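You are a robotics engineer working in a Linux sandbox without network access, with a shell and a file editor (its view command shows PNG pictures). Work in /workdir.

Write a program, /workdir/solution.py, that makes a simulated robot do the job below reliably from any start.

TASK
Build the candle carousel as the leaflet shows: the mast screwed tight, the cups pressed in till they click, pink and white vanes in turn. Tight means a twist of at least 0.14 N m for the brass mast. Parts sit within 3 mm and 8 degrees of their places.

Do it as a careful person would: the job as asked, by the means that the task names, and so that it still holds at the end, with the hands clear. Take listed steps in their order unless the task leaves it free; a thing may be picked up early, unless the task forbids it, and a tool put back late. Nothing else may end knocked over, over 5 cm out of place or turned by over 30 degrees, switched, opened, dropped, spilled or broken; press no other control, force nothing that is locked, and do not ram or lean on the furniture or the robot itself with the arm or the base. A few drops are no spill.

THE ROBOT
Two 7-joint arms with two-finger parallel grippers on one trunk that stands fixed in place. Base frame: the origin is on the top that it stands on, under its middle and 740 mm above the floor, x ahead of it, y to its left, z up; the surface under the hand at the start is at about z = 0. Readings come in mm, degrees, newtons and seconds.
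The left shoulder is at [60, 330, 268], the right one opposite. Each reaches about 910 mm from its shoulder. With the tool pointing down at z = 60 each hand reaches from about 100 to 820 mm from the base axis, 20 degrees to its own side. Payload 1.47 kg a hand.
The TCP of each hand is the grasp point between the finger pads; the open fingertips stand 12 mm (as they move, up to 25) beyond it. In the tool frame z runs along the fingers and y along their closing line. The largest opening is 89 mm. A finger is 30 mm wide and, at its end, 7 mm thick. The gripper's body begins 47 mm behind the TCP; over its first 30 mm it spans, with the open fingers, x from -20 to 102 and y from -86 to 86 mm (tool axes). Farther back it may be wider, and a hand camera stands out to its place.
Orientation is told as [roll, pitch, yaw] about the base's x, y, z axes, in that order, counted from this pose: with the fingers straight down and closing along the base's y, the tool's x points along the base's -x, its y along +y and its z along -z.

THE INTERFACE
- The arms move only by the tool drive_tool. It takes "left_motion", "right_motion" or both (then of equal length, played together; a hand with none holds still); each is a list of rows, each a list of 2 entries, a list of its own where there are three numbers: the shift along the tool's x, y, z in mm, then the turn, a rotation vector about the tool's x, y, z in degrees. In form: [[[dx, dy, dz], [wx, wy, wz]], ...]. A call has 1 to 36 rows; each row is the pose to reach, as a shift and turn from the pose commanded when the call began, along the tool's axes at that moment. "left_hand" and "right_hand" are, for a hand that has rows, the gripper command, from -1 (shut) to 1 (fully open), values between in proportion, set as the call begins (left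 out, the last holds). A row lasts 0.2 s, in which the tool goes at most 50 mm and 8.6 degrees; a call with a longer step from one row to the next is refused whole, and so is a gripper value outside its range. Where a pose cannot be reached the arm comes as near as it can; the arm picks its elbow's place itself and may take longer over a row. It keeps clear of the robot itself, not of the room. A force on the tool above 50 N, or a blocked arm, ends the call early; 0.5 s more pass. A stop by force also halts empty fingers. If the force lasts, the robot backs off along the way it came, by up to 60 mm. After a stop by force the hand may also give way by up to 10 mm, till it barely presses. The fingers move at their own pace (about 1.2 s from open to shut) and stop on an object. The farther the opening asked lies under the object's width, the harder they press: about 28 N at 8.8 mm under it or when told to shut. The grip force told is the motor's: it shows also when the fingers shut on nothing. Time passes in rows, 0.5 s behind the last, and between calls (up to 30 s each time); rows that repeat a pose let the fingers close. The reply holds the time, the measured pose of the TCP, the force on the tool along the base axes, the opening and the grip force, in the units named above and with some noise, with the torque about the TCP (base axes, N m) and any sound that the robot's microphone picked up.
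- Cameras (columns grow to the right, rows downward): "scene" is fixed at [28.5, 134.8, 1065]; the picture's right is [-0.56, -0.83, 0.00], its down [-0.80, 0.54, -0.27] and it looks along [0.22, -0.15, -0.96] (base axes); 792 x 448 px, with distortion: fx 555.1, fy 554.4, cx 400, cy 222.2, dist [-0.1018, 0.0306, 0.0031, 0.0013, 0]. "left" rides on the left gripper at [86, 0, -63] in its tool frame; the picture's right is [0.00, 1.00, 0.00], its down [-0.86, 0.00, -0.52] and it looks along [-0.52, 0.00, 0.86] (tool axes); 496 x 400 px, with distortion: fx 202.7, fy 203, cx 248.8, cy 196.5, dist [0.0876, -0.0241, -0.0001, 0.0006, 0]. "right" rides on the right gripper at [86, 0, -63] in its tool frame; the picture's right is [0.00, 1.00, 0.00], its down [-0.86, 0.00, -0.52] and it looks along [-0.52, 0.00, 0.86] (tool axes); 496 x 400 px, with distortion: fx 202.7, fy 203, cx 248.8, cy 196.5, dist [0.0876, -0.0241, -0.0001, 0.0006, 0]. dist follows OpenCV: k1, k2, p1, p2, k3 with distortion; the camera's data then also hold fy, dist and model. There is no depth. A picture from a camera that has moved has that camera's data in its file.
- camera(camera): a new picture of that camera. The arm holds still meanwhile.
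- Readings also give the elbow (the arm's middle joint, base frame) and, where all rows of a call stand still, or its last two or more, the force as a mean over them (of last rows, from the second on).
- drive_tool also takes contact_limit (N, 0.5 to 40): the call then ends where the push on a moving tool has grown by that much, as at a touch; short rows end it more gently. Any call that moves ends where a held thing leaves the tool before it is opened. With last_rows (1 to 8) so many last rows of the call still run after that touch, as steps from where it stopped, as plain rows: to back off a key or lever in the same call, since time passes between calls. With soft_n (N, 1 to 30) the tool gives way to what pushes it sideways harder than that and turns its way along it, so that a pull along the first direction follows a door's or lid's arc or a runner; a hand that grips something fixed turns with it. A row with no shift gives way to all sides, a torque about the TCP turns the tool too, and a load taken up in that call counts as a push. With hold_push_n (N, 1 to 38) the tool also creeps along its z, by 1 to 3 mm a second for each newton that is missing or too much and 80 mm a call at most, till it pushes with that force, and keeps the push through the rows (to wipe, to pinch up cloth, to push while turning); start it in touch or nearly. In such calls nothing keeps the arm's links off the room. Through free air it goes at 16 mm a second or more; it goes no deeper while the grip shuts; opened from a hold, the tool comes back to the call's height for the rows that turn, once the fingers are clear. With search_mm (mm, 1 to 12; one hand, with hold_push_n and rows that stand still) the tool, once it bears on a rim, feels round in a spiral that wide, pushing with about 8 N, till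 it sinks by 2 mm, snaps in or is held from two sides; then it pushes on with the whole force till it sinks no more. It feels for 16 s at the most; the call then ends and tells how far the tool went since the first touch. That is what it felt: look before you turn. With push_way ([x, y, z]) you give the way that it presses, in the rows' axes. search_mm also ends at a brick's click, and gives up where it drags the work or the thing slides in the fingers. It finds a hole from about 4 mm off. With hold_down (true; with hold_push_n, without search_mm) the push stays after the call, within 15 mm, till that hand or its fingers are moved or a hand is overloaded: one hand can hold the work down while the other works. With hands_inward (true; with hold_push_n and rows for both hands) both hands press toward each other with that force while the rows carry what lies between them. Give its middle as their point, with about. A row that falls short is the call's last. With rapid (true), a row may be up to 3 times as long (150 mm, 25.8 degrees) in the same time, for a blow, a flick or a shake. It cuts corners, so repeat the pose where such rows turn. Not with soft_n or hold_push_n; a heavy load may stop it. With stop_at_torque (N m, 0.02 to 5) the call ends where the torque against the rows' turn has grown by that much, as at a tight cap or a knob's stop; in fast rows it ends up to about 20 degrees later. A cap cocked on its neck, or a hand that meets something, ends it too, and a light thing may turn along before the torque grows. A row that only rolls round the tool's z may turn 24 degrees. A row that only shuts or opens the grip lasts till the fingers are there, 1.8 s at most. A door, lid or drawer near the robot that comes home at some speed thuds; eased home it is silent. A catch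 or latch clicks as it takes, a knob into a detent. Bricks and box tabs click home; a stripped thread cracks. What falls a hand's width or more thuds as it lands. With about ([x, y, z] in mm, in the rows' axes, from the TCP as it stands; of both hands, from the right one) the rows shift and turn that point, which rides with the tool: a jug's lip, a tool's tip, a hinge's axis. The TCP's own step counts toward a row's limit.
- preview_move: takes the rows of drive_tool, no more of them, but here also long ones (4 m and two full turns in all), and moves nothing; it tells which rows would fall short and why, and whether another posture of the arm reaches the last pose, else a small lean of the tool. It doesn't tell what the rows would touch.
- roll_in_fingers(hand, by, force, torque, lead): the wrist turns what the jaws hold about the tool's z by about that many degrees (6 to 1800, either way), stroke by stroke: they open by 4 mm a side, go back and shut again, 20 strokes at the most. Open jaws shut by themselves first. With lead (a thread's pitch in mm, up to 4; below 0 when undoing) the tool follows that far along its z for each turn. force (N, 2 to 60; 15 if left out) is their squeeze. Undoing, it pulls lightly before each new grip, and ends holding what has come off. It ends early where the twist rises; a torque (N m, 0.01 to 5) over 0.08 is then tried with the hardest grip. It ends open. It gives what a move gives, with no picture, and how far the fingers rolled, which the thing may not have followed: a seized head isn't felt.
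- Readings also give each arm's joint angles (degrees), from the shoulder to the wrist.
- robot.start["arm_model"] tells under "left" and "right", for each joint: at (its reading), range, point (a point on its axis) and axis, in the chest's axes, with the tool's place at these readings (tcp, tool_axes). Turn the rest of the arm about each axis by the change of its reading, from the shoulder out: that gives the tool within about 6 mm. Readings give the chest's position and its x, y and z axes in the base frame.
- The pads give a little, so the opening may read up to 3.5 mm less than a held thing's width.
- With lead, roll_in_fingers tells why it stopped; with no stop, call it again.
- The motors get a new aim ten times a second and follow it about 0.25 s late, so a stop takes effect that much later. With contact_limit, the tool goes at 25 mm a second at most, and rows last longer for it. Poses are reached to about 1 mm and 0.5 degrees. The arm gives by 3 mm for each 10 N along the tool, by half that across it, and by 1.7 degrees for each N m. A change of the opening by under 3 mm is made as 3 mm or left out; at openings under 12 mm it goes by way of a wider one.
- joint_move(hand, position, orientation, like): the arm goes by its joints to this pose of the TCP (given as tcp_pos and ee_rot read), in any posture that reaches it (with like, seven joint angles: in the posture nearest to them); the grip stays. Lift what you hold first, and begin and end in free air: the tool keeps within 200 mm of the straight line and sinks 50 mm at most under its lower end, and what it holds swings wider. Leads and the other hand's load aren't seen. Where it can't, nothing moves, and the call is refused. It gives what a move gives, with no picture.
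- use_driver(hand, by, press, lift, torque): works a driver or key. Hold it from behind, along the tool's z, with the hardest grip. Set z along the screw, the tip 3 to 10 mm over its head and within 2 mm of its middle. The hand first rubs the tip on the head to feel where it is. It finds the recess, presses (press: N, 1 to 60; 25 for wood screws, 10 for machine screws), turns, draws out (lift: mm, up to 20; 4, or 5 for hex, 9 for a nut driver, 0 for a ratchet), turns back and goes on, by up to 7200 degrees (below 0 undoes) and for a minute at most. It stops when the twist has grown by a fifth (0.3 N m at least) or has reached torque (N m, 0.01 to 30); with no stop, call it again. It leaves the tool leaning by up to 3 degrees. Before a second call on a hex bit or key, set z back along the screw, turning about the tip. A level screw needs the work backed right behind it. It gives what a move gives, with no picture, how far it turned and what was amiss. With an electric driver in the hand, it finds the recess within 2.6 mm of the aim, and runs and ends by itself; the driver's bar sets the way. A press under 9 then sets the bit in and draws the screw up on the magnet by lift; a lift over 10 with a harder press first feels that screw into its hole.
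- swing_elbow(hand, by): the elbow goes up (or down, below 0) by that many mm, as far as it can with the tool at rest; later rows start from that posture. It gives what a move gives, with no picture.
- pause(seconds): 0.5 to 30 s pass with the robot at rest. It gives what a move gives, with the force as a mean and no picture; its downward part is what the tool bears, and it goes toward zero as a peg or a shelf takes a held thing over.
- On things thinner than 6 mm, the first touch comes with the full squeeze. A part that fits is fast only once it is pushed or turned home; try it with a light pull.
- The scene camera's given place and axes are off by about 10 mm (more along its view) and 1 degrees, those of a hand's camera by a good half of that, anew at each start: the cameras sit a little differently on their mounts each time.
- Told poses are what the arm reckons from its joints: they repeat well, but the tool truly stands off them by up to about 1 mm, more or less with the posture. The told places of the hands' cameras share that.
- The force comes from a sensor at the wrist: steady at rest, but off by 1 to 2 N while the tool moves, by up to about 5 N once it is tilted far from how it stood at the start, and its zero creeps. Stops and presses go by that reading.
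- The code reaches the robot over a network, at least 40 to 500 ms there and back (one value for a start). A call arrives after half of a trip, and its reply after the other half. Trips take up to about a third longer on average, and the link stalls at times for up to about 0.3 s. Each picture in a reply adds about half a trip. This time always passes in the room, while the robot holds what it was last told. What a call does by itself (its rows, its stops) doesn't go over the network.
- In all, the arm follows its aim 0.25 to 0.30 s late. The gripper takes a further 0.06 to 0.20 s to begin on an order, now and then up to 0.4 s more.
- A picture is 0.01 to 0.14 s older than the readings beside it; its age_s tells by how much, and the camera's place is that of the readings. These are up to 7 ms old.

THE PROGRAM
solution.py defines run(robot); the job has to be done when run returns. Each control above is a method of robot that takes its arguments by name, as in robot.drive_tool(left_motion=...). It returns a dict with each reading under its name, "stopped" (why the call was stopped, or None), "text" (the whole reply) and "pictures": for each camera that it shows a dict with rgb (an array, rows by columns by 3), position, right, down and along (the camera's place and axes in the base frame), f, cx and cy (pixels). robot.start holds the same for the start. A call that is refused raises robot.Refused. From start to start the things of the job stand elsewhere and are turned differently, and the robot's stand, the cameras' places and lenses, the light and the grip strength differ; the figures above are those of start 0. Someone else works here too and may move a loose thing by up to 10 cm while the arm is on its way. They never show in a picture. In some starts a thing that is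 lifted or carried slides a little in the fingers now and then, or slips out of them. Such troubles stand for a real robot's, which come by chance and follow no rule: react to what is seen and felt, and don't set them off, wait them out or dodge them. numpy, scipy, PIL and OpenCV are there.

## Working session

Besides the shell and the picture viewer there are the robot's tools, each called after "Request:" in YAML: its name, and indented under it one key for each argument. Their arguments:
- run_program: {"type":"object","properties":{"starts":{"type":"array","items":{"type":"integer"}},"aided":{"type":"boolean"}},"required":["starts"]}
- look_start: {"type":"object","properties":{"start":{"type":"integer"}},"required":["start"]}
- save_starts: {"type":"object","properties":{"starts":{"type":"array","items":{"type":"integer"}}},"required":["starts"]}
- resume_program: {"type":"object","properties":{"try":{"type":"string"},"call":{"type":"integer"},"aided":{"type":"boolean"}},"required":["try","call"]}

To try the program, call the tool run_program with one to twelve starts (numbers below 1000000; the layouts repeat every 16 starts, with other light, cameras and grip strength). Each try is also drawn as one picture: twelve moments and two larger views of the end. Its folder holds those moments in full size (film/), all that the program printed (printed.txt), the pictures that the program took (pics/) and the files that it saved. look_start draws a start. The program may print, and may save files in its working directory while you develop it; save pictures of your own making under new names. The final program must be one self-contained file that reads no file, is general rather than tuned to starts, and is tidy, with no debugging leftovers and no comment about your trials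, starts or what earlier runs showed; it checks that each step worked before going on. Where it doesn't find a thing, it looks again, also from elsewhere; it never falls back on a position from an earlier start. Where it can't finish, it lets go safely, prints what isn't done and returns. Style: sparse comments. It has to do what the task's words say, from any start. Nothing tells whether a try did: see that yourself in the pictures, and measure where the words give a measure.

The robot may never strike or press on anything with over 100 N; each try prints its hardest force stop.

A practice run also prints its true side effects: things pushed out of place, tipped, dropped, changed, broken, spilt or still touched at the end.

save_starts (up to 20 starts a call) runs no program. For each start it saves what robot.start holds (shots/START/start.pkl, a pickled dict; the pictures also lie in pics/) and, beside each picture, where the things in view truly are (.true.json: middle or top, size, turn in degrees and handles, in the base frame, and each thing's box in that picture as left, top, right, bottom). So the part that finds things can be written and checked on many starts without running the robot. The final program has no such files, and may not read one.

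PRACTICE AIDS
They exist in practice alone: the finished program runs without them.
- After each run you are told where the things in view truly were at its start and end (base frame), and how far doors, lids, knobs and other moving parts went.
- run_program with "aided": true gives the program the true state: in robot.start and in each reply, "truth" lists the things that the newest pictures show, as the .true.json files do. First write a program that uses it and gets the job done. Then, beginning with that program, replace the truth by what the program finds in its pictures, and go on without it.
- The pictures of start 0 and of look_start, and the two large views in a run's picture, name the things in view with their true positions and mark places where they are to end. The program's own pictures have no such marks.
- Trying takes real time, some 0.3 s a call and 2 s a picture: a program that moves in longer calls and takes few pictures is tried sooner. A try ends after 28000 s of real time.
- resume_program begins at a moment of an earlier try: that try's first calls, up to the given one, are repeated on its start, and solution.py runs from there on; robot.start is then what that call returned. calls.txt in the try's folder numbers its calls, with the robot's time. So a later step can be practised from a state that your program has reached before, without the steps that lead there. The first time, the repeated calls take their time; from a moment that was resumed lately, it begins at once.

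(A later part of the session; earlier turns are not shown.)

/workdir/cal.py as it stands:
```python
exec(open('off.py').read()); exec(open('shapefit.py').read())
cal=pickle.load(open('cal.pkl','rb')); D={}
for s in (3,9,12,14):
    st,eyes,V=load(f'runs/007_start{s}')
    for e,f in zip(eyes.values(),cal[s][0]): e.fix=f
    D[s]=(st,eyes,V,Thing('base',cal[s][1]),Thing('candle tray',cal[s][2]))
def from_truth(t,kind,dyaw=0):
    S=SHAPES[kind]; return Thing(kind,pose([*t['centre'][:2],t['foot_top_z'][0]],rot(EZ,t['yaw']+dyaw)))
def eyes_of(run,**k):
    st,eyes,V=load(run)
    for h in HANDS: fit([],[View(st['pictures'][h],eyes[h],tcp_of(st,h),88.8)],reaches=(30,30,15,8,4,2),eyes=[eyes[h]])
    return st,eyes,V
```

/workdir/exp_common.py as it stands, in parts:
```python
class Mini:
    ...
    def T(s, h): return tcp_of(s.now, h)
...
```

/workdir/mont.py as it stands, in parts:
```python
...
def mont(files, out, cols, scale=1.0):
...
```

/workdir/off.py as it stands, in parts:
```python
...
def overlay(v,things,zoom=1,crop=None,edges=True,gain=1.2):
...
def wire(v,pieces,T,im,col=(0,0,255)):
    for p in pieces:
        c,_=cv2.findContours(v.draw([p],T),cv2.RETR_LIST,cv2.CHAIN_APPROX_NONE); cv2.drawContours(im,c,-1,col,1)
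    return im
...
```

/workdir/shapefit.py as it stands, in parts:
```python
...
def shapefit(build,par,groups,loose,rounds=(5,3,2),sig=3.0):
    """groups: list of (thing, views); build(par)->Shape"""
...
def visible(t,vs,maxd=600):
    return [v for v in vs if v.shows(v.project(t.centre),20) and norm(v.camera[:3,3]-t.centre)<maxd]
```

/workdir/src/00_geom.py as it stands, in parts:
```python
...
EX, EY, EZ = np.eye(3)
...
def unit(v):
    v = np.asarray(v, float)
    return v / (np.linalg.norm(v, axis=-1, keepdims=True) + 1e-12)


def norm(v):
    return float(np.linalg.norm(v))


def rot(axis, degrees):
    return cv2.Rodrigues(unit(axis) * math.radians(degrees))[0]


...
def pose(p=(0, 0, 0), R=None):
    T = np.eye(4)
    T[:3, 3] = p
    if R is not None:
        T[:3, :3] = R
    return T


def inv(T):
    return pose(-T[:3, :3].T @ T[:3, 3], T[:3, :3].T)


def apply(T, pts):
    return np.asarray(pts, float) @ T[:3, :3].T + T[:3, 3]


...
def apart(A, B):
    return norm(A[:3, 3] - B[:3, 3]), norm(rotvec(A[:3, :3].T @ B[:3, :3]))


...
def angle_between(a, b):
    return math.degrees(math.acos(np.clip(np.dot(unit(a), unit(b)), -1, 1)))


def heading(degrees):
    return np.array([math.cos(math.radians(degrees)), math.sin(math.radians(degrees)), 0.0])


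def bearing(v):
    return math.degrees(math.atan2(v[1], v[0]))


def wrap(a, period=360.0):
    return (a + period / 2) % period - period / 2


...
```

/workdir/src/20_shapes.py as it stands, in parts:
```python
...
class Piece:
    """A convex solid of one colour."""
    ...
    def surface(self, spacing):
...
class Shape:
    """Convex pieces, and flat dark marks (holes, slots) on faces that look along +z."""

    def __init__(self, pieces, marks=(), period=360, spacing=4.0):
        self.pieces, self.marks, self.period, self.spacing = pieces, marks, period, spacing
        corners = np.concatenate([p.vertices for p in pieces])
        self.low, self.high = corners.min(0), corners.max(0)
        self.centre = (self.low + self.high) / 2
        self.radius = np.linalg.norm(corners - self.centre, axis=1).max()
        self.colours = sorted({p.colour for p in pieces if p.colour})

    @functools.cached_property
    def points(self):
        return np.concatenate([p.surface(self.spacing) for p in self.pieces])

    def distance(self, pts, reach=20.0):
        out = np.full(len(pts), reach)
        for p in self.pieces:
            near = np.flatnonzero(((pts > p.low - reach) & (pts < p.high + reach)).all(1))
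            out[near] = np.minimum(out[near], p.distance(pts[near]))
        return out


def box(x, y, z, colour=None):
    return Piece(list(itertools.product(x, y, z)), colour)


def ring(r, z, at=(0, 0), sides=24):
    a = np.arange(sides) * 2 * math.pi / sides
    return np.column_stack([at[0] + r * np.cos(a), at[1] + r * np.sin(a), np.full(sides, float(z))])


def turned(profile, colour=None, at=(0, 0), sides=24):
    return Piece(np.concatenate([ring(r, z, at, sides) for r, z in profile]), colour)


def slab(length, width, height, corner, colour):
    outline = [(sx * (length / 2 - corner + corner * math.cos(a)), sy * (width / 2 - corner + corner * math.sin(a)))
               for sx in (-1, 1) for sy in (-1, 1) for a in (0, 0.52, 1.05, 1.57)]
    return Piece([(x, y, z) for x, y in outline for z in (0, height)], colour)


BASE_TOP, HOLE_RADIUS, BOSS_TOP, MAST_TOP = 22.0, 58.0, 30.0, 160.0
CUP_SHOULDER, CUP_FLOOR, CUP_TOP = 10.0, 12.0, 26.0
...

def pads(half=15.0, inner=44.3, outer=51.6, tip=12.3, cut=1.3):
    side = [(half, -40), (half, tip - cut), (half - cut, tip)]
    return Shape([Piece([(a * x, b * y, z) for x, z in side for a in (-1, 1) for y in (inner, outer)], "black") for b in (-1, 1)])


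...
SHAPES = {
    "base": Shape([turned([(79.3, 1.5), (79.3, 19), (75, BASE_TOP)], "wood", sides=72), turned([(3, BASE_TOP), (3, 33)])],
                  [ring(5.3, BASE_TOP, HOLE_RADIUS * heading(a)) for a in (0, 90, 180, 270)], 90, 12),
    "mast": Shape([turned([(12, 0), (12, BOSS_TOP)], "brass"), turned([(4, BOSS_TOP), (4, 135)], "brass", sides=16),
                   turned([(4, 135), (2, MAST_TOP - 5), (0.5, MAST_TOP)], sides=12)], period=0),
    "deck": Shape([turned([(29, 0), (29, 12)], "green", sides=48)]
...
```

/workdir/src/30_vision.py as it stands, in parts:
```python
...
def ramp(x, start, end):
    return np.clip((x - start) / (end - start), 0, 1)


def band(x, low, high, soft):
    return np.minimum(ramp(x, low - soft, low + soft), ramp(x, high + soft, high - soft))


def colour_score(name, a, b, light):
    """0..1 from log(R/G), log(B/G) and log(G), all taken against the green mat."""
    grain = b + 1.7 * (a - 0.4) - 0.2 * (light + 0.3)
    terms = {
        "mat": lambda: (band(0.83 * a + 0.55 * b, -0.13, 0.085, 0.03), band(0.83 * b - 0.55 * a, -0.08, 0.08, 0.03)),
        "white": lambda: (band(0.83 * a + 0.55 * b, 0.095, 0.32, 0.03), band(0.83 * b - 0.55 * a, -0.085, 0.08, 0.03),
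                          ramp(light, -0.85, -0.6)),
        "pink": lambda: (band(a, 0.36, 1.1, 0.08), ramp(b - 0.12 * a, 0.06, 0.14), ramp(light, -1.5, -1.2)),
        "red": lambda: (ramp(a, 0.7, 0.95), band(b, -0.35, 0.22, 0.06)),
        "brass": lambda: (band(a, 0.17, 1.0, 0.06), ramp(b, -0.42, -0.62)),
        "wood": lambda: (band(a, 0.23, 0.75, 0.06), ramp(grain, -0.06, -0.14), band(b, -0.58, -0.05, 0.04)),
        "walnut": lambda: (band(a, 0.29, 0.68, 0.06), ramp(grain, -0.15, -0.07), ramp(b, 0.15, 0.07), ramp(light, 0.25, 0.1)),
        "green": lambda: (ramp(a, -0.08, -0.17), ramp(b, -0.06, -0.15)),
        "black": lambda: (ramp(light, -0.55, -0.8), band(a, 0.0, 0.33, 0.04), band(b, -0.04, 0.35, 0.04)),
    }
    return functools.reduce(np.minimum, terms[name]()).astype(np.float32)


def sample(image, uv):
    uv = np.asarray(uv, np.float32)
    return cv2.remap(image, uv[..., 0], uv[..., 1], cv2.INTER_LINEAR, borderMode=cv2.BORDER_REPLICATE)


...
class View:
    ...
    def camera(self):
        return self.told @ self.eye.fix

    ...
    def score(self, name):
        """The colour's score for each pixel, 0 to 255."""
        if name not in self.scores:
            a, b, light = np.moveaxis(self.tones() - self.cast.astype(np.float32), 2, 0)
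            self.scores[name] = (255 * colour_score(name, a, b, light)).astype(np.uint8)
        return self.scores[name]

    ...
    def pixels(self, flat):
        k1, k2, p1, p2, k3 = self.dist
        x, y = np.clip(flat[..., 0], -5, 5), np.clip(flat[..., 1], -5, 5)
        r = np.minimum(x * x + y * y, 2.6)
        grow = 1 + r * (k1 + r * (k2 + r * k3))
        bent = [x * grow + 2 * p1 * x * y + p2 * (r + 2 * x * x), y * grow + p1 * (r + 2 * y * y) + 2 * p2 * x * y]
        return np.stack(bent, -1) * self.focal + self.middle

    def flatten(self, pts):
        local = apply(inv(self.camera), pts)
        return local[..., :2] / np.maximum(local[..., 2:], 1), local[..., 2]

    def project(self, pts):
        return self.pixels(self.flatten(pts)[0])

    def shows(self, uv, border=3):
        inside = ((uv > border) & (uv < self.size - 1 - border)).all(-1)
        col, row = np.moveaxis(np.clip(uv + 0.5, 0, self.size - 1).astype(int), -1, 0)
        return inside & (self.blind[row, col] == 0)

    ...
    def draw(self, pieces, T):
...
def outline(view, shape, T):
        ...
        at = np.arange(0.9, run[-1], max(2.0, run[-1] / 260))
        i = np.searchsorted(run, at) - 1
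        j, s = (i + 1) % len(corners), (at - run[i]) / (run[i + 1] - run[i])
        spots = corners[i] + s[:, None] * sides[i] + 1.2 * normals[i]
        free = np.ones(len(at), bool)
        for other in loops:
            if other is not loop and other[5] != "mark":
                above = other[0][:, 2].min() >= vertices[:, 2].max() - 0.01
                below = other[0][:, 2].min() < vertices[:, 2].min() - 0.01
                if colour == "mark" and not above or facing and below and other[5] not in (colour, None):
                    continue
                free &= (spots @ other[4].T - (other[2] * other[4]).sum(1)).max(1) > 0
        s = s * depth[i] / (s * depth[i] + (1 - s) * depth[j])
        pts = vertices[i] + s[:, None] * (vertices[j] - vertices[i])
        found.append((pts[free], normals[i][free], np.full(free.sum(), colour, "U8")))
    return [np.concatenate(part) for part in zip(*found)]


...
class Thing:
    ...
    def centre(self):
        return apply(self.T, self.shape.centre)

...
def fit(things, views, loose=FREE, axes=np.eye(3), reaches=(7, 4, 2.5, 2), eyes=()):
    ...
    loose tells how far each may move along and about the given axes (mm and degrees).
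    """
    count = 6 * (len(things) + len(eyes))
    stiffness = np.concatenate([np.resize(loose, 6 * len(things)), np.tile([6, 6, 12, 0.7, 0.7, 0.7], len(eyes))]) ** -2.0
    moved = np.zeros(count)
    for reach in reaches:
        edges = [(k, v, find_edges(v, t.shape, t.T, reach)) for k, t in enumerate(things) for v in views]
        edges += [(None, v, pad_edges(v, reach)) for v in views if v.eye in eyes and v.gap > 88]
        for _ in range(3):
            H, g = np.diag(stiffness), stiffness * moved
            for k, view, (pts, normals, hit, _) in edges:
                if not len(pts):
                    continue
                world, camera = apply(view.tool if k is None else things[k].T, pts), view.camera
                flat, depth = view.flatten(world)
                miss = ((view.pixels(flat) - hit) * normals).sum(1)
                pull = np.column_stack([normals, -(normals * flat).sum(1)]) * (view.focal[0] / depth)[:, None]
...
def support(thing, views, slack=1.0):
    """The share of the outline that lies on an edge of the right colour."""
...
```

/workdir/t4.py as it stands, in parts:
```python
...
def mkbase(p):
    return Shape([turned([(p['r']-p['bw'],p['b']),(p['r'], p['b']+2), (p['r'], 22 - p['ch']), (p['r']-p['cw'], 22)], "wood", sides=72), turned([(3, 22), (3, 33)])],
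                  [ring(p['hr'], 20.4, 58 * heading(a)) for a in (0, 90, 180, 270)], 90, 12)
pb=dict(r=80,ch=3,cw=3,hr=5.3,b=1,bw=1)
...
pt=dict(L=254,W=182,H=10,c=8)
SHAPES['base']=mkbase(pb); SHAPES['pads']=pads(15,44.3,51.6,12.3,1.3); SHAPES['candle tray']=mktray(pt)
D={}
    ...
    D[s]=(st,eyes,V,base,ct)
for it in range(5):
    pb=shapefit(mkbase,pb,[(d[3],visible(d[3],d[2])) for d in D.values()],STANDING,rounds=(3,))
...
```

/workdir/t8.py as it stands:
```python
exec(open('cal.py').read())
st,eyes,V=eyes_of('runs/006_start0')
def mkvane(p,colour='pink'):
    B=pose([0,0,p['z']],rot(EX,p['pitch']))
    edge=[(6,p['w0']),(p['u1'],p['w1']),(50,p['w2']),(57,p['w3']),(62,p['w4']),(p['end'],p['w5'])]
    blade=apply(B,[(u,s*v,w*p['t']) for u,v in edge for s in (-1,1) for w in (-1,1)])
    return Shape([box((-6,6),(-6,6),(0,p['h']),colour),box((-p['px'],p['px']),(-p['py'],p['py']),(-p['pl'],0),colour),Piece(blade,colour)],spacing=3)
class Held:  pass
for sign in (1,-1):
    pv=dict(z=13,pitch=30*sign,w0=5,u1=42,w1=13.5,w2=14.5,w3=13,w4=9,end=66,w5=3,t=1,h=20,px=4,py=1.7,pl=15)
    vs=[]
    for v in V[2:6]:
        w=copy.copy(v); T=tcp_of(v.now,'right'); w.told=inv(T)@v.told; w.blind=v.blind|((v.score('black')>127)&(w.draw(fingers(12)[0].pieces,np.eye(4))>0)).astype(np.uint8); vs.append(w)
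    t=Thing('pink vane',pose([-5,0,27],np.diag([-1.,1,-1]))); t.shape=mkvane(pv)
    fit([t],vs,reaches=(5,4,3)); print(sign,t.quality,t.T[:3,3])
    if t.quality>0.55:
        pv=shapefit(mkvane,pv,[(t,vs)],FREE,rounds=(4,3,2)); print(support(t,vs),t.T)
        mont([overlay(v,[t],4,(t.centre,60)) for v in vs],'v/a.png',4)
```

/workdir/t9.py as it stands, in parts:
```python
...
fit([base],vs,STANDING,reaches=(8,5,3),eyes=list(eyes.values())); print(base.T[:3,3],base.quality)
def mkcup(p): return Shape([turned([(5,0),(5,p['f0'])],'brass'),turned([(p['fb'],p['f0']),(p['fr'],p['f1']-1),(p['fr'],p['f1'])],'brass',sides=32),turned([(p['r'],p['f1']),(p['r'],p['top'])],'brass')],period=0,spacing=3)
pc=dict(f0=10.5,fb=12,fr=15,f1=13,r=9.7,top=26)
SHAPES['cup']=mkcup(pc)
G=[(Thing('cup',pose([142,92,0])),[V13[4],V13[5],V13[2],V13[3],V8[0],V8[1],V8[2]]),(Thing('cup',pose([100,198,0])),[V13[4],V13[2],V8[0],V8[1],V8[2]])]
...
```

```bash
cd /workdir && python - <<'E'
s=open('src/20_shapes.py').read()
a=s.index('def pads('); b=s.index('SLOT = ')
s=s[:a]+'''def pads():
    """The fully open fingers as the hand's own camera sees them."""
    faces = [(14.1, 44.4, 10.2), (15, 47.8, 12.3), (15, 52.3, 12.3)]
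    corners = [(s * u, y, z) for x, y, tip in faces for u, z in ((x, -40), (x, tip - 2), (x - 2, tip)) for s in (-1, 1)]
    return Shape([Piece(np.array(corners) * [1, s, 1], "black") for s in (-1, 1)])


'''+s[b:]
open('src/20_shapes.py','w').write(s)
s=open('src/30_vision.py').read()
s=s.replace('''        "wood": lambda''','''        "gilt": lambda: (band(a, 0.17, 1.0, 0.06), ramp(b, -0.1, -0.22)),
        "wood": lambda''')
open('src/30_vision.py','w').write(s)
s=open('t4.py').read()
s=s.replace("; SHAPES['pads']=pads(15,44.3,51.6,12.3,1.3)","").replace("20.4, 58","22, 58").replace('range(5)','range(3)')
open('t4.py','w').write(s)
s=open('t9.py').read()
a=s.index('def mkcup'); b=s.index("SHAPES['cup']")
s=s[:a]+'''def mkcup(p): return Shape([turned([(5,0),(5,10)],'brass'),turned([(8,10),(p['fr'],p['f1']-1),(p['fr'],p['f1'])],'brass',sides=32),turned([(p['r'],p['f1']),(p['r'],p['top'])],'gilt')],[ring(p['ri'],p['top'])],period=0,spacing=3)
pc=dict(fr=15,f1=13,r=9.7,top=26,ri=8)
'''+s[b:]
open('t9.py','w').write(s)
E
python t4.py | tail -n 6; python t9.py | grep -v '^[53] '; python t8.py | sed -n 4p
```

```text
3 8082 med 0.245 {'r': 79.34, 'ch': 1.61, 'cw': 1.58, 'hr': 5.33, 'b': 3.69, 'bw': 0.27}
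3 5053 med 0.236 {'L': 255.39, 'W': 183.04, 'H': 11.63, 'c': 8.04}
3 [413.0, 22.0, 17.0] [413.13  22.55  18.41] 0.8941374495490706 [array([ 3.99,  2.16, -4.06, -0.35,  0.01, -0.17]), array([ 1.88,  1.67, 10.66, -0.11,  0.71, -0.17])]
9 [359.0, 253.0, 17.0] [359.17 252.36  18.42] 0.9087871648332352 [array([-0.17, -1.07,  8.85,  0.03,  0.33,  0.6 ]), array([ 2.01, -1.32, -4.8 ,  0.2 ,  0.27, -0.06])]
12 [381.0, -48.0, 17.0] [381.59 -48.37  18.44] 0.8930268425676703 [array([ 1.13, -6.02, -3.73, -0.08, -0.01, -0.17]), array([-1.86,  2.47,  8.81, -0.23,  0.24,  0.49])]
14 [360.0, -55.0, 17.0] [359.98 -55.23  18.32] 0.8711319079629437 [array([ 6.62,  2.93, 10.64, -0.31,  0.33, -0.17]), array([ 0.86,  7.61, -3.49, -0.05, -0.29,  0.08])]
[326.58  86.77   0.  ] 0.6901037372076617
2 2932 med 0.395 {'fr': 14.13, 'f1': 10.44, 'r': 14.4, 'top': 25.73, 'ri': 7.94}
[np.float64(0.58), np.float64(0.57), np.float64(0.66), np.float64(0.67), np.float64(0.62), np.float64(0.64), np.float64(0.63), np.float64(0.67), np.float64(0.57), np.float64(0.69)]
2 1392 med 0.443 {'R': 19.04, 'r': 28.28, 'h': 11.33, 'c0': 6.17, 'z0': 21.4, 'c1': 6.48, 'z1': 32.75}
[np.float64(0.57), np.float64(0.58), np.float64(0.62), np.float64(0.64), np.float64(0.64), np.float64(0.62)]
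2 7366 med 0.23 {'r': 39.75, 'b': 25.03, 'ch': 0.44, 'sx': 4.83, 'sy': 2.79, 'sz': 42.27}
[np.float64(0.85), np.float64(0.71), np.float64(0.89), np.float64(0.87), np.float64(0.85), np.float64(0.87)]
2 363 med 0.162 {'z': 14.06, 'pitch': 30.37, 'w0': 3.75, 'u1': 44.09, 'w1': 15.97, 'w2': 15.68, 'w3': 15.27, 'w4': 12.6, 'end': 65.39, 'w5': 7.02, 't': 1.04, 'h': 21.92, 'px': 3.97, 'py': 1.94, 'pl': 14.27}
```

```bash
cd /workdir && cat > /tmp/shapes_tail.py <<'E'
BASE_TOP, HOLE_RADIUS, BOSS_TOP, MAST_TOP = 22.0, 58.0, 30.0, 160.0
CUP_SHOULDER, CUP_FLOOR, CUP_TOP = 10.5, 14.0, 26.0
HUB_BORE, HUB_FACE, SLOT_RADIUS, PEG_LENGTH = 24.0, 42.0, 30.0, 14.0
BLADE = pose([0, 0, 14.0], rot(EX, 30))
BLADE_EDGE = [(6, 3.8), (44, 16.0), (51, 15.9), (57, 15.2), (62, 12.4), (65.7, 6.0)]


def vane(colour):
    """Origin under the block, the peg toward -z and the blade toward +x."""
    blade = apply(BLADE, [(u, s * v, w) for u, v in BLADE_EDGE for s in (-1, 1) for w in (-1, 1)])
    return Shape([box((-6, 6), (-6, 6), (0, 22), colour), box((-4, 4), (-1.8, 1.8), (-PEG_LENGTH, 0), colour),
                  Piece(blade, colour)], spacing=3)


def pads():
    """The fully open fingers as the hand's own camera sees them."""
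    faces = [(14.1, 44.4, 10.2), (15, 47.8, 12.3), (15, 52.3, 12.3)]
    corners = [(s * u, y, z) for x, y, tip in faces for u, z in ((x, -40), (x, tip - 2), (x - 2, tip)) for s in (-1, 1)]
    return Shape([Piece(np.array(corners) * [1, s, 1], "black") for s in (-1, 1)])


SLOT = np.array([(SLOT_RADIUS + x, y, HUB_FACE) for x, y in ((-4.8, -2.8), (4.8, -2.8), (4.8, 2.8), (-4.8, 2.8))])
TOADSTOOLS = [19 * heading(a)[:2] for a in (0, 120, 240)]
SHAPES = {
    "base": Shape([turned([(79.5, 2), (79.5, 20.3), (78, BASE_TOP)], "wood", sides=72), turned([(3, BASE_TOP), (3, 33)], sides=8)],
                  [ring(5.35, BASE_TOP, HOLE_RADIUS * heading(a)) for a in (0, 90, 180, 270)], 90, 12),
    "mast": Shape([turned([(12, 0), (12, BOSS_TOP)], "brass"), turned([(4, BOSS_TOP), (4, 128)], "brass", sides=16),
                   turned([(3.5, 128), (3, MAST_TOP - 4), (0.5, MAST_TOP)], sides=12)], period=0),
    "deck": Shape([turned([(28.7, 0), (28.7, 12)], "green", sides=48)]
                  + [turned([(2.5, 12), (7.5, 24), (6.5, 29), (3, 32)], None, at, 8) for at in TOADSTOOLS], period=120),
    "cup": Shape([turned([(4.7, 0), (4.7, CUP_SHOULDER)], "brass", sides=16),
                  turned([(8, CUP_SHOULDER), (14.6, 11.5), (14.6, 12.5)], "brass", sides=32),
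                  turned([(9.7, 12.5), (9.7, CUP_TOP)], "gilt")], [ring(7.95, CUP_TOP)], 0, 3),
    "candle": Shape([turned([(6.5, 0), (6.5, 65), (2, 73)], "red"), turned([(1, 73), (1, 81)], sides=4)], period=0),
    "hub": Shape([turned([(39.8, 25.5), (39.8, HUB_FACE)], "wood", sides=60), turned([(8, 0), (8, 25.5)], "brass"),
                  turned([(8, HUB_FACE), (8, 61), (6.5, 65), (3, 67.5)], "wood")],
                 [SLOT @ rot(EZ, a).T for a in range(0, 360, 60)], 60, 5),
    "pink vane": vane("pink"),
    "white vane": vane("white"),
    "candle tray": Shape([slab(255.4, 183, 12, 8, "walnut")], period=180, spacing=20),
    "vane tray": Shape([slab(270, 210, 12, 8, "walnut"), box((-15, 120), (75, 93), (12, 24), "wood"),
                        box((-15, 120), (-33, -15), (12, 24), "wood")], spacing=20),
    "pads": pads(),
}


def finger_swing(gap):
    return math.asin((gap / 2 - 8.9) / 55)


def finger_tip(gap):
    """How far the fingertips stand beyond the TCP."""
    return 55 * math.cos(finger_swing(gap)) - 30


@functools.lru_cache(maxsize=None)
def fingers(gap):
    inner, tip, swing = gap / 2, finger_tip(gap), finger_swing(gap)
    bulge = [(35 + r * math.sin(swing + a), -91 + r * math.cos(swing + a)) for r, a in ((61, 0.25), (55, 0.52), (28, 0.9))]
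    pieces, links = [], []
    for s in (-1, 1):
        pieces += [box((-15.3, 15.3), (s * inner, s * (inner + 7.7)), (tip - 41, tip)),
                   box((-8.5, 8.5), (s * (inner + 7.7), s * (inner + 14)), (tip - 41, tip - 8))]
        root = [(inner + 1, tip - 41), (inner + 15, tip - 39), (12, -76), (35, -85)]
        links += [Piece([(x, s * y, z) for y, z in root for x in (-15, 15)]),
                  Piece([(x, s * y, z) for y, z in root[1:] + bulge for x in (-7, 7)])]
    return Shape(pieces, spacing=3.5), Shape(links, spacing=9)


def hand_body(camera):
    """Palm, wrist and camera in the tool frame; camera is that camera's pose there."""
    sections = ((22, 50, -46), (31, 52, -80), (38, 47, -145))
    palm = [(a * x * u, b * y * v, z) for x, y, z in sections for u, v in ((1, 0.5), (0.7, 1)) for a in (-1, 1) for b in (-1, 1)]
    eye = apply(camera, list(itertools.product((-15, 15), (-15, 15), (-32, 2))))
    strut = [p + d for p in (apply(camera, [0, 0, -18]), np.array([34.0, 0, -119])) for d in itertools.product((-6, 6), repeat=3)]
    return Shape([Piece(palm), turned([(39, -145), (39, -200)], sides=12), box((-57, -28), (-17, 17), (-116, -78)),
                  box((-11, 11), (-56, 56), (-173, -150)), Piece(eye), Piece(strut)], spacing=9)
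E
python - <<'E'
s=open('src/20_shapes.py').read()
s=s[:s.index('BASE_TOP, HOLE_RADIUS')]+open('/tmp/shapes_tail.py').read()
open('src/20_shapes.py','w').write(s)
s=open('src/30_vision.py').read()
s=s.replace('''                below = other[0][:, 2].min() < vertices[:, 2].min() - 0.01
                if colour == "mark" and not above or facing and below and other[5] not in (colour, None):
                    continue
                free &= (spots @ other[4].T - (other[2] * other[4]).sum(1)).max(1) > 0''','''                if above or colour != "mark":
                    free &= (spots @ other[4].T - (other[2] * other[4]).sum(1)).max(1) > 0''')
open('src/30_vision.py','w').write(s)
E
cat > t14.py <<'E'
exec(open('cal.py').read())
ims=[]
for s,d in D.items():
    by=d[3].T[1,3]; X,Y=np.meshgrid(np.arange(720,-80,-1.6),np.arange(by+480,by-620,-1.6),indexing='ij'); P=np.stack([X,Y,X*0+12],-1)
    acc=np.zeros(X.shape+(3,)); w=np.zeros(X.shape)+1e-12
    for v in d[2][:12]:
        uv=v.project(P); k=v.shows(uv)*(unit(v.camera[:3,3]-P)[...,2]**40); acc+=sample(v.rgb,uv)*k[...,None]; w+=k
    ims.append((255*(acc/w[...,None]/255)**.8)[...,::-1].astype(np.uint8))
mont(ims,'v/a.png',2)
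E
python t14.py
```

```text
(no output)
```

View /workdir/v/a.png

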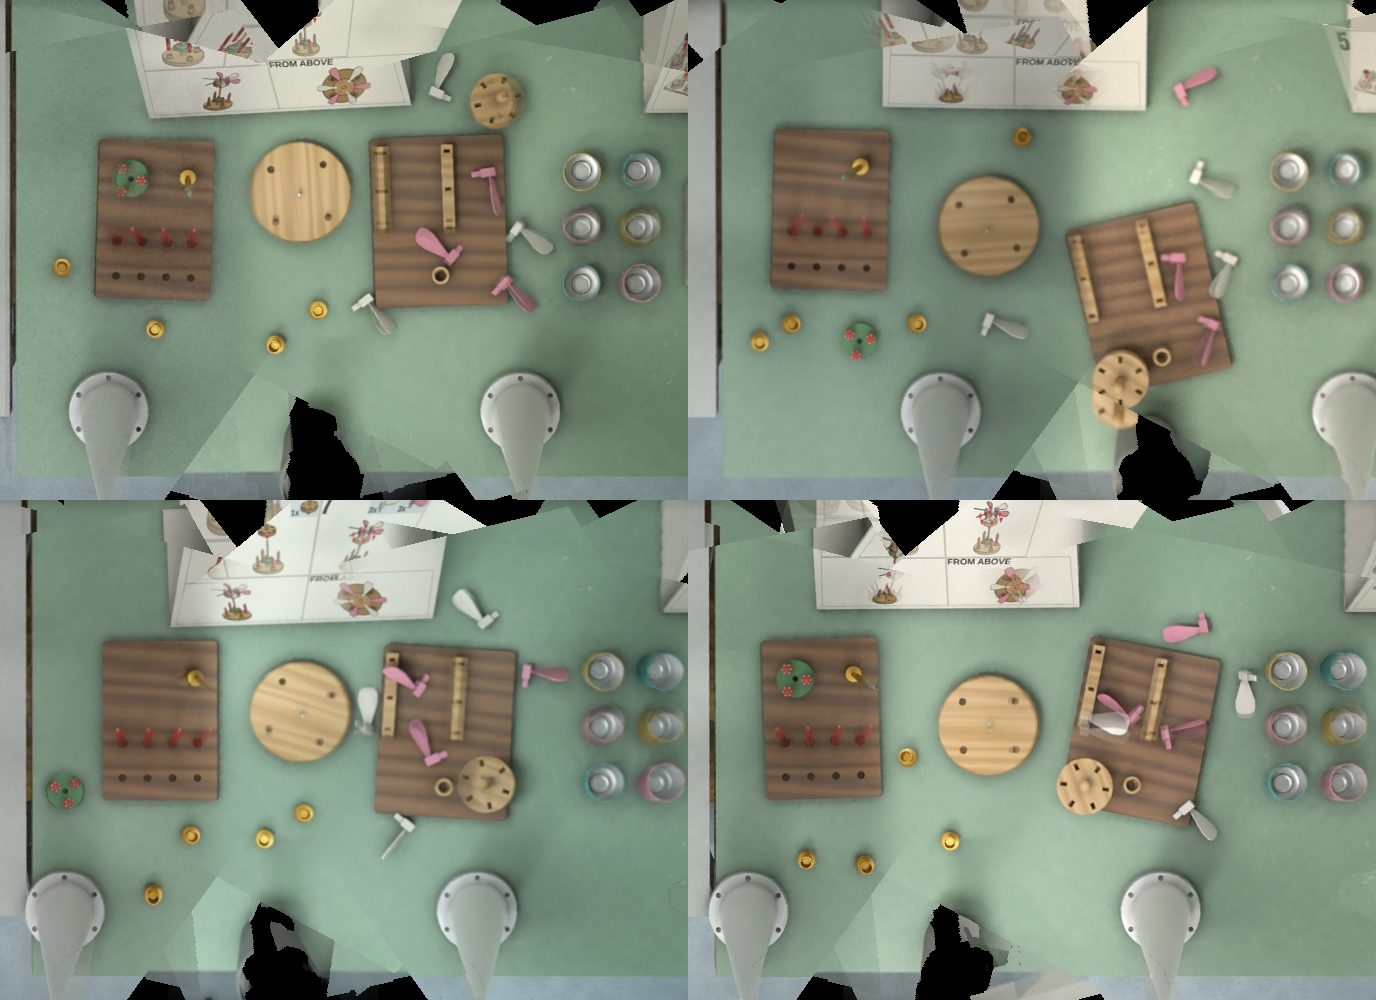

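```bash
cd /workdir && cat > t15.py <<'E'
exec(open('cal.py').read())
def mk(p):
    return Shape([slab(p['L'],p['W'],12,8,'walnut')]+[box((p['x0'],p['x1']),(y-p['w'],y+p['w']),(12,p['h']),'wood') for y in (p['y0'],p['y1'])]+[turned([(p['r'],12),(p['r'],p['rh'])],'wood',(p['rx'],p['ry']))],spacing=20)
p=dict(L=270,W=218,x0=-13,x1=122,y0=93,y1=-14,w=9,h=24,r=14,rh=28,rx=-85,ry=-3); SHAPES['vane tray']=mk(p)
G=[]
for s,(px,py,yaw) in {3:(439,222,1),9:(1149-688,297,14),12:(445,731-500,-3),14:(1141-688,731-500,-11)}.items():
    d=D[s]; t=Thing('vane tray',pose([720-1.6*py,d[3].T[1,3]+480-1.6*px,0],rot(EZ,yaw))); fit([t],d[2],STANDING,reaches=(10,6,4)); G.append((t,visible(t,d[2],450)))
p=shapefit(mk,p,G,STANDING); print([round(float(support(*g)),2) for g in G])
def outline2(v,t):
    im=overlay(v,[t],1); return wire(v,t.shape.pieces[1:],t.T,im)
mont([outline2(g[1][k],g[0]) for g in G[:3] for k in (-2,-5)],'v/a.png',3)
E
python t15.py
```

```text
5 10619 med 0.28 {'L': 271.16, 'W': 211.45, 'x0': -13.24, 'x1': 121.97, 'y0': 90.3, 'y1': -15.22, 'w': 8.65, 'h': 27.49, 'r': 13.79, 'rh': 27.55, 'rx': -84.77, 'ry': -3.28}
3 11381 med 0.263 {'L': 271.24, 'W': 211.33, 'x0': -13.64, 'x1': 122.1, 'y0': 90.18, 'y1': -16.35, 'w': 8.66, 'h': 27.62, 'r': 21.82, 'rh': 18.75, 'rx': -92.53, 'ry': -2.74}
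2 11334 med 0.239 {'L': 271.3, 'W': 211.4, 'x0': -13.69, 'x1': 121.99, 'y0': 90.31, 'y1': -16.39, 'w': 8.43, 'h': 27.73, 'r': 12.64, 'rh': 16.19, 'rx': -86.83, 'ry': -3.0}
[0.81, 0.69, 0.75, 0.74]
```

View /workdir/v/a.png

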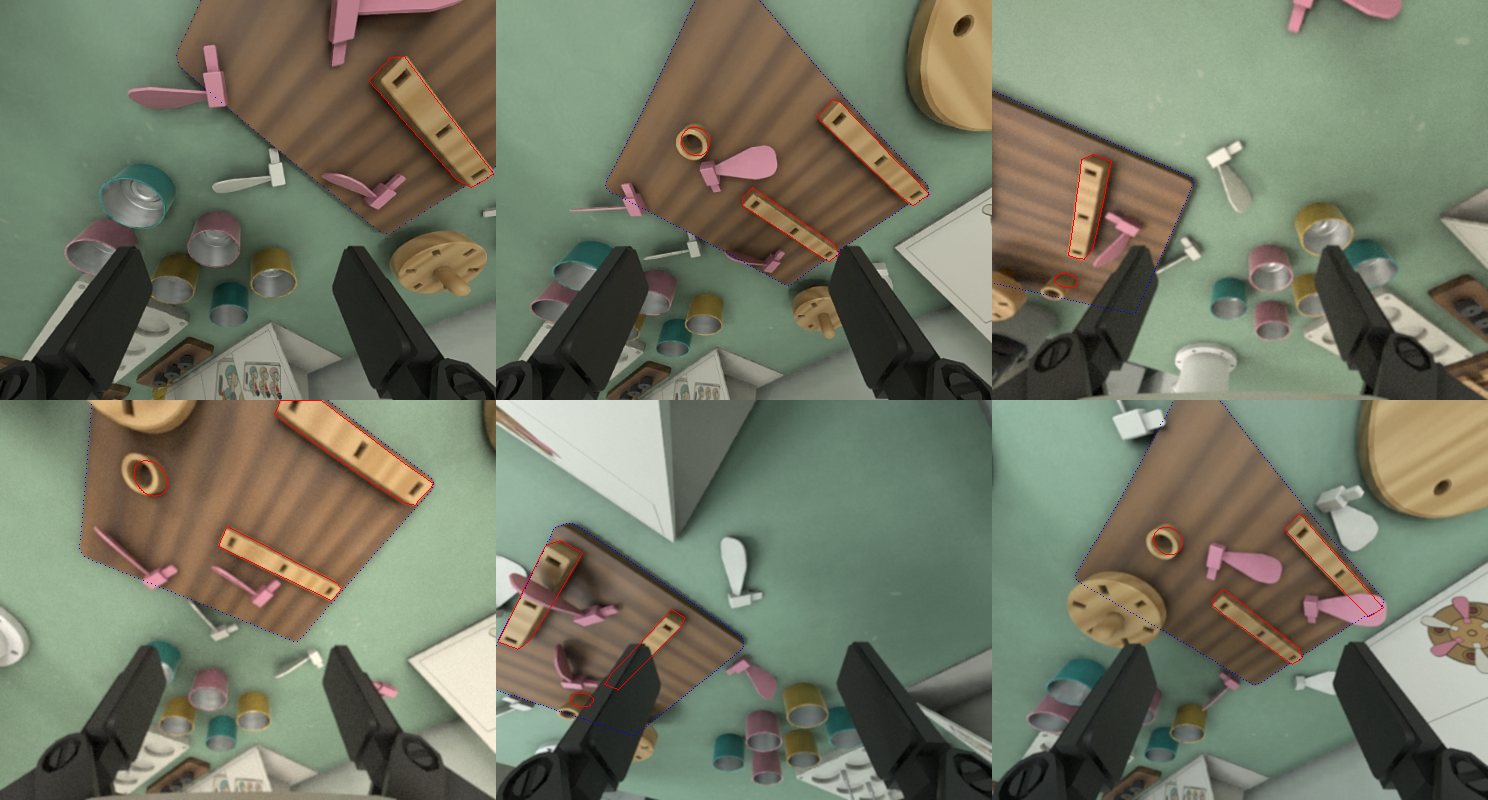

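```bash
cd /workdir && python - <<'E'
s=open('src/20_shapes.py').read()
a=s.index('    "vane tray"'); b=s.index('    "pads": pads()')
s=s[:a]+'''    "vane tray": Shape([slab(271.3, 211.4, 12, 8, "walnut"), turned([(14, 12), (14, 30)], "wood", (-85.5, -3.3), 12)]
                       + [box((-13.7, 122), (y - 8.5, y + 8.5), (12, 28), "wood") for y in (90.3, -16.4)], spacing=20),
'''+s[b:]
s=s.replace('''    def distance(self, pts, reach=20.0):''','''    @functools.cached_property
    def probes(self):
        """A few evenly spread points of each colour."""
        found = {}
        for colour in self.colours:
            pts = np.concatenate([p.surface(self.radius / 14) for p in self.pieces if p.colour == colour])
            picked, gaps = [], np.linalg.norm(pts - self.centre, axis=1)
            for _ in range(48 // len(self.colours)):
                picked.append(pts[gaps.argmax()])
                gaps = np.minimum(gaps, np.linalg.norm(pts - picked[-1], axis=1))
            found[colour] = np.array(picked)
        return found

    def distance(self, pts, reach=20.0):''')
open('src/20_shapes.py','w').write(s)
E
cat > src/35_find.py <<'E'


# ---------------------------------------------------------------- finding things

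FLAT = ("base", "candle tray", "vane tray")
VANES = ("pink vane", "white vane")
COUNTS = {"base": 1, "vane tray": 1, "candle tray": 1, "hub": 1, "mast": 1, "deck": 1, "cup": 4, "candle": 4,
          "pink vane": 3, "white vane": 3}
AREA_X, AREA_Y, CELL = (-40, 760), (-680, 940), 4.0
GRID = np.stack(np.meshgrid(np.arange(*AREA_X, CELL), np.arange(*AREA_Y, CELL), [0.0], indexing="ij"), -1)[:, :, 0]


def disc(radius):
    size = 2 * int(radius / CELL) + 1
    return cv2.getStructuringElement(cv2.MORPH_ELLIPSE, (size, size))


def best_views(views, point, count=5):
    def remoteness(view):
        ray = view.camera[:3, 3] - point
        return norm(ray) + norm(ray[:2])
    return sorted((v for v in views if v.shows(v.project(point), 12)), key=remoteness)[:count]


def overhead(views, colour, z):
    """For each cell of the table, how well the views agree on this colour at height z."""
    pts = GRID + z * EZ
    total, weight = np.zeros(GRID.shape[:2]), np.zeros(GRID.shape[:2])
    for view in views:
        uv = view.project(pts)
        w = view.shows(uv) * ramp(unit(view.camera[:3, 3] - pts)[..., 2], 0.5, 0.75)
        total += w * sample(view.score(colour), uv) / 255
        weight += w
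    return (total / np.maximum(weight, 1.3)).astype(np.float32)


def candidates(kind, views):
    """Places where a thing of this kind may lie, the likeliest first."""
    shape = SHAPES[kind]
    colour = max(shape.pieces, key=lambda p: p.hull.volume * (p.colour in shape.colours and p.colour != "gilt")).colour
    levels, blur = {"base": ((20,), 35), "hub": ((20, 45), 18), "deck": ((10, 24), 12), "candle": ((7, 20, 40), 3),
                    "mast": ((12, 35), 5)}.get(kind, ((10,), 50) if kind in FLAT else ((8, 18, 30, 42), 5))
    maps = []
    for z in levels:
        seen = overhead(views, colour, z)
        if colour == "white":
            seen -= cv2.morphologyEx(cv2.morphologyEx(seen, cv2.MORPH_CLOSE, disc(8)), cv2.MORPH_OPEN, disc(22))
        maps.append(cv2.GaussianBlur(seen, (0, 0), blur / CELL))
    best, level = np.max(maps, 0), np.argmax(maps, 0)
    peaks = np.argwhere((best >= cv2.dilate(best, disc(max(18, 1.5 * blur)))) & (best > 0.22))
    peaks = sorted(map(tuple, peaks), key=lambda ij: -best[ij])
    return [GRID[ij] + levels[level[ij]] * EZ for ij in peaks]


def colour_field(views, colour, grid, others):
    """How far each grid point lies outside this colour, in mm, as a mean over the views."""
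    total, weight = np.zeros(grid.shape[:3], np.float32), np.zeros(grid.shape[:3], np.float32)
    for view in views:
        taken = np.zeros_like(view.blind)
        for other in others:
            taken |= view.draw(other.shape.pieces, other.T)
        gaps = cv2.distanceTransform(((view.score(colour) < 110) | (taken > 0)).astype(np.uint8), cv2.DIST_L2, 3)
        gaps[taken > 0] = np.minimum(gaps[taken > 0], 3)
        flat, depth = view.flatten(grid.reshape(len(grid), -1, 3))
        uv = view.pixels(flat)
        shown = view.shows(uv).reshape(weight.shape)
        total += shown * np.minimum(sample(gaps, uv) * depth / view.focal[0], 40).reshape(weight.shape)
        weight += shown
    return (total + 1.0) / (weight + 0.1)


def seek(kind, views, near, others=(), standing=None):
    """The best pose of such a thing near that place, from many starting guesses."""
    shape, rng = SHAPES[kind], np.random.default_rng(1)
    standing = kind in FLAT if standing is None else standing
    turns = Rotation.from_euler("z", np.linspace(0, shape.period or 1, 48, endpoint=False)[:, None], degrees=True).as_matrix()
    if not standing:
        turns = np.concatenate([turns, Rotation.random(700 if kind in VANES else 200, random_state=1).as_matrix()])
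    places = near + rng.normal(size=(len(turns), 3)) * shape.radius * 0.2 * [1, 1, 0.3]
    if standing:
        places[:, 2] = shape.centre[2]
    cell = shape.radius / 26 + 0.6
    half = np.array([1.6, 1.6, 0.2 if standing else 1.15]) * shape.radius + 12
    corner = near - half * [1, 1, 0] + EZ * (max(near[2] - half[2], -4) - near[2])
    axes = [np.arange(a, b, cell, dtype=np.float32) for a, b in zip(corner, near + half + EZ * shape.centre[2])]
    grid = np.stack(np.meshgrid(*axes, indexing="ij"), -1)
    others = [t for t in others if t.kind not in FLAT and norm(t.centre - near) < 160 or t.kind == "base" and kind == "hub"]
    fields = [colour_field(views, c, grid, others) for c in shape.colours]
    table = np.stack([np.stack([f] + list(np.gradient(f, cell)), -1) for f in fields])
    pts = np.concatenate([shape.probes[c] for c in shape.colours]) - shape.centre
    which = np.repeat(np.arange(len(fields)), len(pts) // len(fields))
    damping = np.diag([0.6, 0.6, 1e6, 1e6, 1e6, 0.3] if standing else [0.6, 0.6, 0.6, 0.3, 0.3, 0.3])
    for step in range(15):
        arms = pts @ turns.transpose(0, 2, 1)
        index = np.clip(np.round((arms + places[:, None] - corner) / cell).astype(int), 0, np.array(grid.shape[:3]) - 1)
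        found = table[which, index[..., 0], index[..., 1], index[..., 2]]
        sunk = np.maximum(-1 - arms[..., 2] - places[:, None, 2], 0)
        miss, slope = found[..., 0] + sunk, found[..., 1:] - (sunk > 0)[..., None] * EZ
        cost = np.log1p(miss / cell).mean(1)
        J = np.concatenate([slope, np.cross(arms, slope) / shape.radius], 2)
        weighted = (J / (1 + miss[..., None] / (3 * cell))).transpose(0, 2, 1)
        move = -np.linalg.solve(weighted @ J + damping, weighted @ miss[..., None])[..., 0]
        if step < 14:
            places = places + move[:, :3]
            turns = Rotation.from_rotvec(move[:, 3:] / shape.radius).as_matrix() @ turns
    tries = []
    for i in np.argsort(cost)[:120]:
        T = pose(places[i], turns[i]) @ pose(-shape.centre)
        if len(tries) < (10 if kind in VANES else 4) and not any(same_pose(shape, T, t.T) for t in tries):
            tries.append(Thing(kind, T))
    loose = STANDING if standing else FREE
    for thing in tries:
        fit([thing], views, loose, reaches=(12, 8, 5, 3) if standing else (6, 3))
    tries.sort(key=lambda t: -t.quality)
    for thing in tries[:3]:
        settle(thing, views)
    if standing:
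        return min((t for t in tries if t.quality > 0.85 * tries[0].quality), key=lambda t: misfit(t, views))
    return max(tries, key=lambda t: t.quality)


def same_pose(shape, A, B):
    if shape.period == 360:
        shift, turn = apart(A @ pose(shape.centre), B @ pose(shape.centre))
    else:
        shift, turn = norm(apply(A, shape.centre) - apply(B, shape.centre)), angle_between(A[:3, 2], B[:3, 2])
        if shape.marks and shape.period:
            turn += 2 * abs(wrap(bearing(A[:3, 0]) - bearing(B[:3, 0]), shape.period))
    return shift < 0.25 * shape.radius and turn < 24


def misfit(thing, views):
    """The share of the thing's surface points that do not show their colour."""
    wrong = []
    for view in views:
        for colour, pts in thing.shape.probes.items():
            uv = view.project(apply(thing.T, pts))
            wrong.append(sample(cv2.dilate(view.score(colour), np.ones((5, 5))), uv[None])[0][view.shows(uv)] < 110)
    return np.concatenate(wrong + [[True]]).mean()


def settle(thing, views):
    """A last fit; a round thing that nearly stands is taken to stand."""
    if thing.kind in FLAT:
        return fit([thing], views, STANDING, reaches=(4, 3, 2))
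    fit([thing], views, reaches=(4, 2.5, 2))
    if thing.kind not in VANES and thing.T[2, 2] > 0.98:
        stood = Thing(thing.kind, pose(thing.centre, rot(EZ, bearing(thing.T[:3, 0]))) @ pose(-thing.shape.centre))
        fit([stood], views, (30, 30, 30, 0.02, 0.02, 25), reaches=(3, 2))
        if stood.quality > 0.9 * thing.quality:
            thing.T, thing.quality = stood.T, stood.quality
E
cat > t16.py <<'E'
exec(open('cal.py').read())
kinds=sys.argv[2].split(',') if len(sys.argv)>2 else list(COUNTS)
for s in map(int,sys.argv[1].split(',')):
    st,eyes,V=D[s][:3]; S=V[:12]; known=[]
    for kind in kinds:
        t0=time.time(); C=candidates(kind,S); t1=time.time(); out=[]
        for c in C[:30 if kind in VANES else 8]:
            if any(t.kind not in FLAT and t.shape.distance(apply(inv(t.T),c[None]))[0]<6 for t in known): continue
            vs=best_views(S,c)
            if len(vs)<2: continue
            t=seek(kind,vs,c,known)
            tr=min(st['truth'],key=lambda u:norm(np.array(u['centre'])-t.centre)); e=norm(np.array(tr['centre'])-t.centre)
            out.append('%.2f/%.2f%s'%(t.quality,misfit(t,vs),'(%s %.0f %d/%d)'%(tr['name'][:4],e,round(angle_between(t.T[:3,2],EZ)),tr['tilt']) if e<15 else ''))
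            if t.quality>0.5: known.append(t)
        print(s,kind,len(C),'%.1f %.1f'%(t1-t0,time.time()-t1),' '.join(out))
E
python t16.py 3,14
```

```text
3 base 3 0.1 1.1 0.87/0.00(caro 1 0/0) 0.07/0.57 0.14/0.61
3 vane tray 2 0.1 0.8 0.42/0.57 0.80/0.12
3 candle tray 2 0.1 0.3 0.86/0.07 0.37/0.19
3 hub 7 0.2 3.1 0.08/0.52 0.11/0.49 0.11/0.49 0.53/0.52(roto 2 144/0) 0.10/0.59 0.15/0.79 0.20/0.63
3 mast 8 0.2 2.1 0.83/0.02(bras 1 0/0) 0.27/0.33 0.25/0.26 0.26/0.26 0.30/0.18 0.11/0.61 0.05/0.78 0.05/0.69
3 deck 1 0.2 0.3 0.35/0.14
3 cup 8 0.5 2.2 0.59/0.00(bras 2 127/0) 0.74/0.01(bras 1 0/0) 0.70/0.01 0.70/0.01 0.21/0.34 0.18/0.50 0.32/0.28
3 candle 9 0.3 2.2 0.60/0.06(red  11 179/0) 0.69/0.03(red  12 179/0) 0.61/0.01(red  4 0/0) 0.66/0.04(red  4 0/0) 0.28/0.55 0.25/0.54 0.24/0.54 0.59/0.05(red  10 180/0)
3 pink vane 12 0.5 2.5 0.90/0.00(pink 1 74/73) 0.80/0.00(pink 1 90/90) 0.86/0.01(pink 1 90/90) 0.27/0.19 0.26/0.36 0.27/0.45 0.26/0.42 0.19/0.45 0.20/0.53
3 white vane 38 0.5 6.3 0.84/0.01(whit 1 73/73) 0.76/0.02(whit 1 90/90) 0.90/0.00(whit 1 73/73) 0.32/0.01 0.26/0.03 0.24/0.00 0.22/0.05 0.23/0.02 0.25/0.05 0.27/0.00 0.25/0.01 0.24/0.01 0.22/0.01 0.31/0.02 0.29/0.02 0.22/0.01 0.31/0.01 0.24/0.01 0.14/0.00 0.31/0.01 0.22/0.01 0.15/0.01
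14 base 3 0.2 1.1 0.89/0.00(caro 1 0/0) 0.10/0.54 0.11/0.48
14 vane tray 2 0.1 0.8 0.39/0.53 0.80/0.17
14 candle tray 2 0.1 0.3 0.85/0.06 0.47/0.11
14 hub 10 0.2 3.9 0.11/0.51 0.12/0.49 0.11/0.49 0.10/0.49 0.88/0.49(roto 1 180/0) 0.18/0.59 0.19/0.64 0.19/0.58
14 mast 8 0.2 2.2 0.86/0.01(bras 0 0/0) 0.23/0.36 0.33/0.22 0.32/0.17 0.27/0.31 0.15/0.52 0.15/0.54 0.06/0.81
14 deck 1 0.2 0.2 0.35/0.15(toad 4 100/0)
14 cup 8 0.4 2.2 0.58/0.01(bras 2 127/0) 0.72/0.01(bras 1 0/0) 0.70/0.02 0.59/0.01 0.21/0.21 0.21/0.31 0.32/0.27
14 candle 10 0.3 2.1 0.69/0.04(red  12 180/0) 0.70/0.03(red  11 180/0) 0.74/0.05(red  11 180/0) 0.66/0.03(red  5 0/0) 0.27/0.42 0.28/0.51 0.25/0.51 0.67/0.03(red  10 180/0)
14 pink vane 12 0.4 2.4 0.86/0.00(pink 1 75/73) 0.35/0.04 0.85/0.01(pink 1 90/90) 0.83/0.01(pink 1 90/90) 0.27/0.21 0.20/0.70 0.27/0.46 0.25/0.48 0.19/0.55
14 white vane 34 0.5 5.9 0.88/0.01(whit 1 148/149) 0.38/0.03(whit 10 57/2) 0.80/0.01(whit 1 90/90) 0.28/0.01 0.35/0.01 0.30/0.03 0.32/0.02 0.30/0.02 0.36/0.01 0.27/0.04 0.31/0.01 0.23/0.04 0.20/0.01 0.24/0.04 0.26/0.02 0.16/0.02 0.21/0.00 0.24/0.01 0.14/0.22 0.15/0.31 0.16/0.23
```

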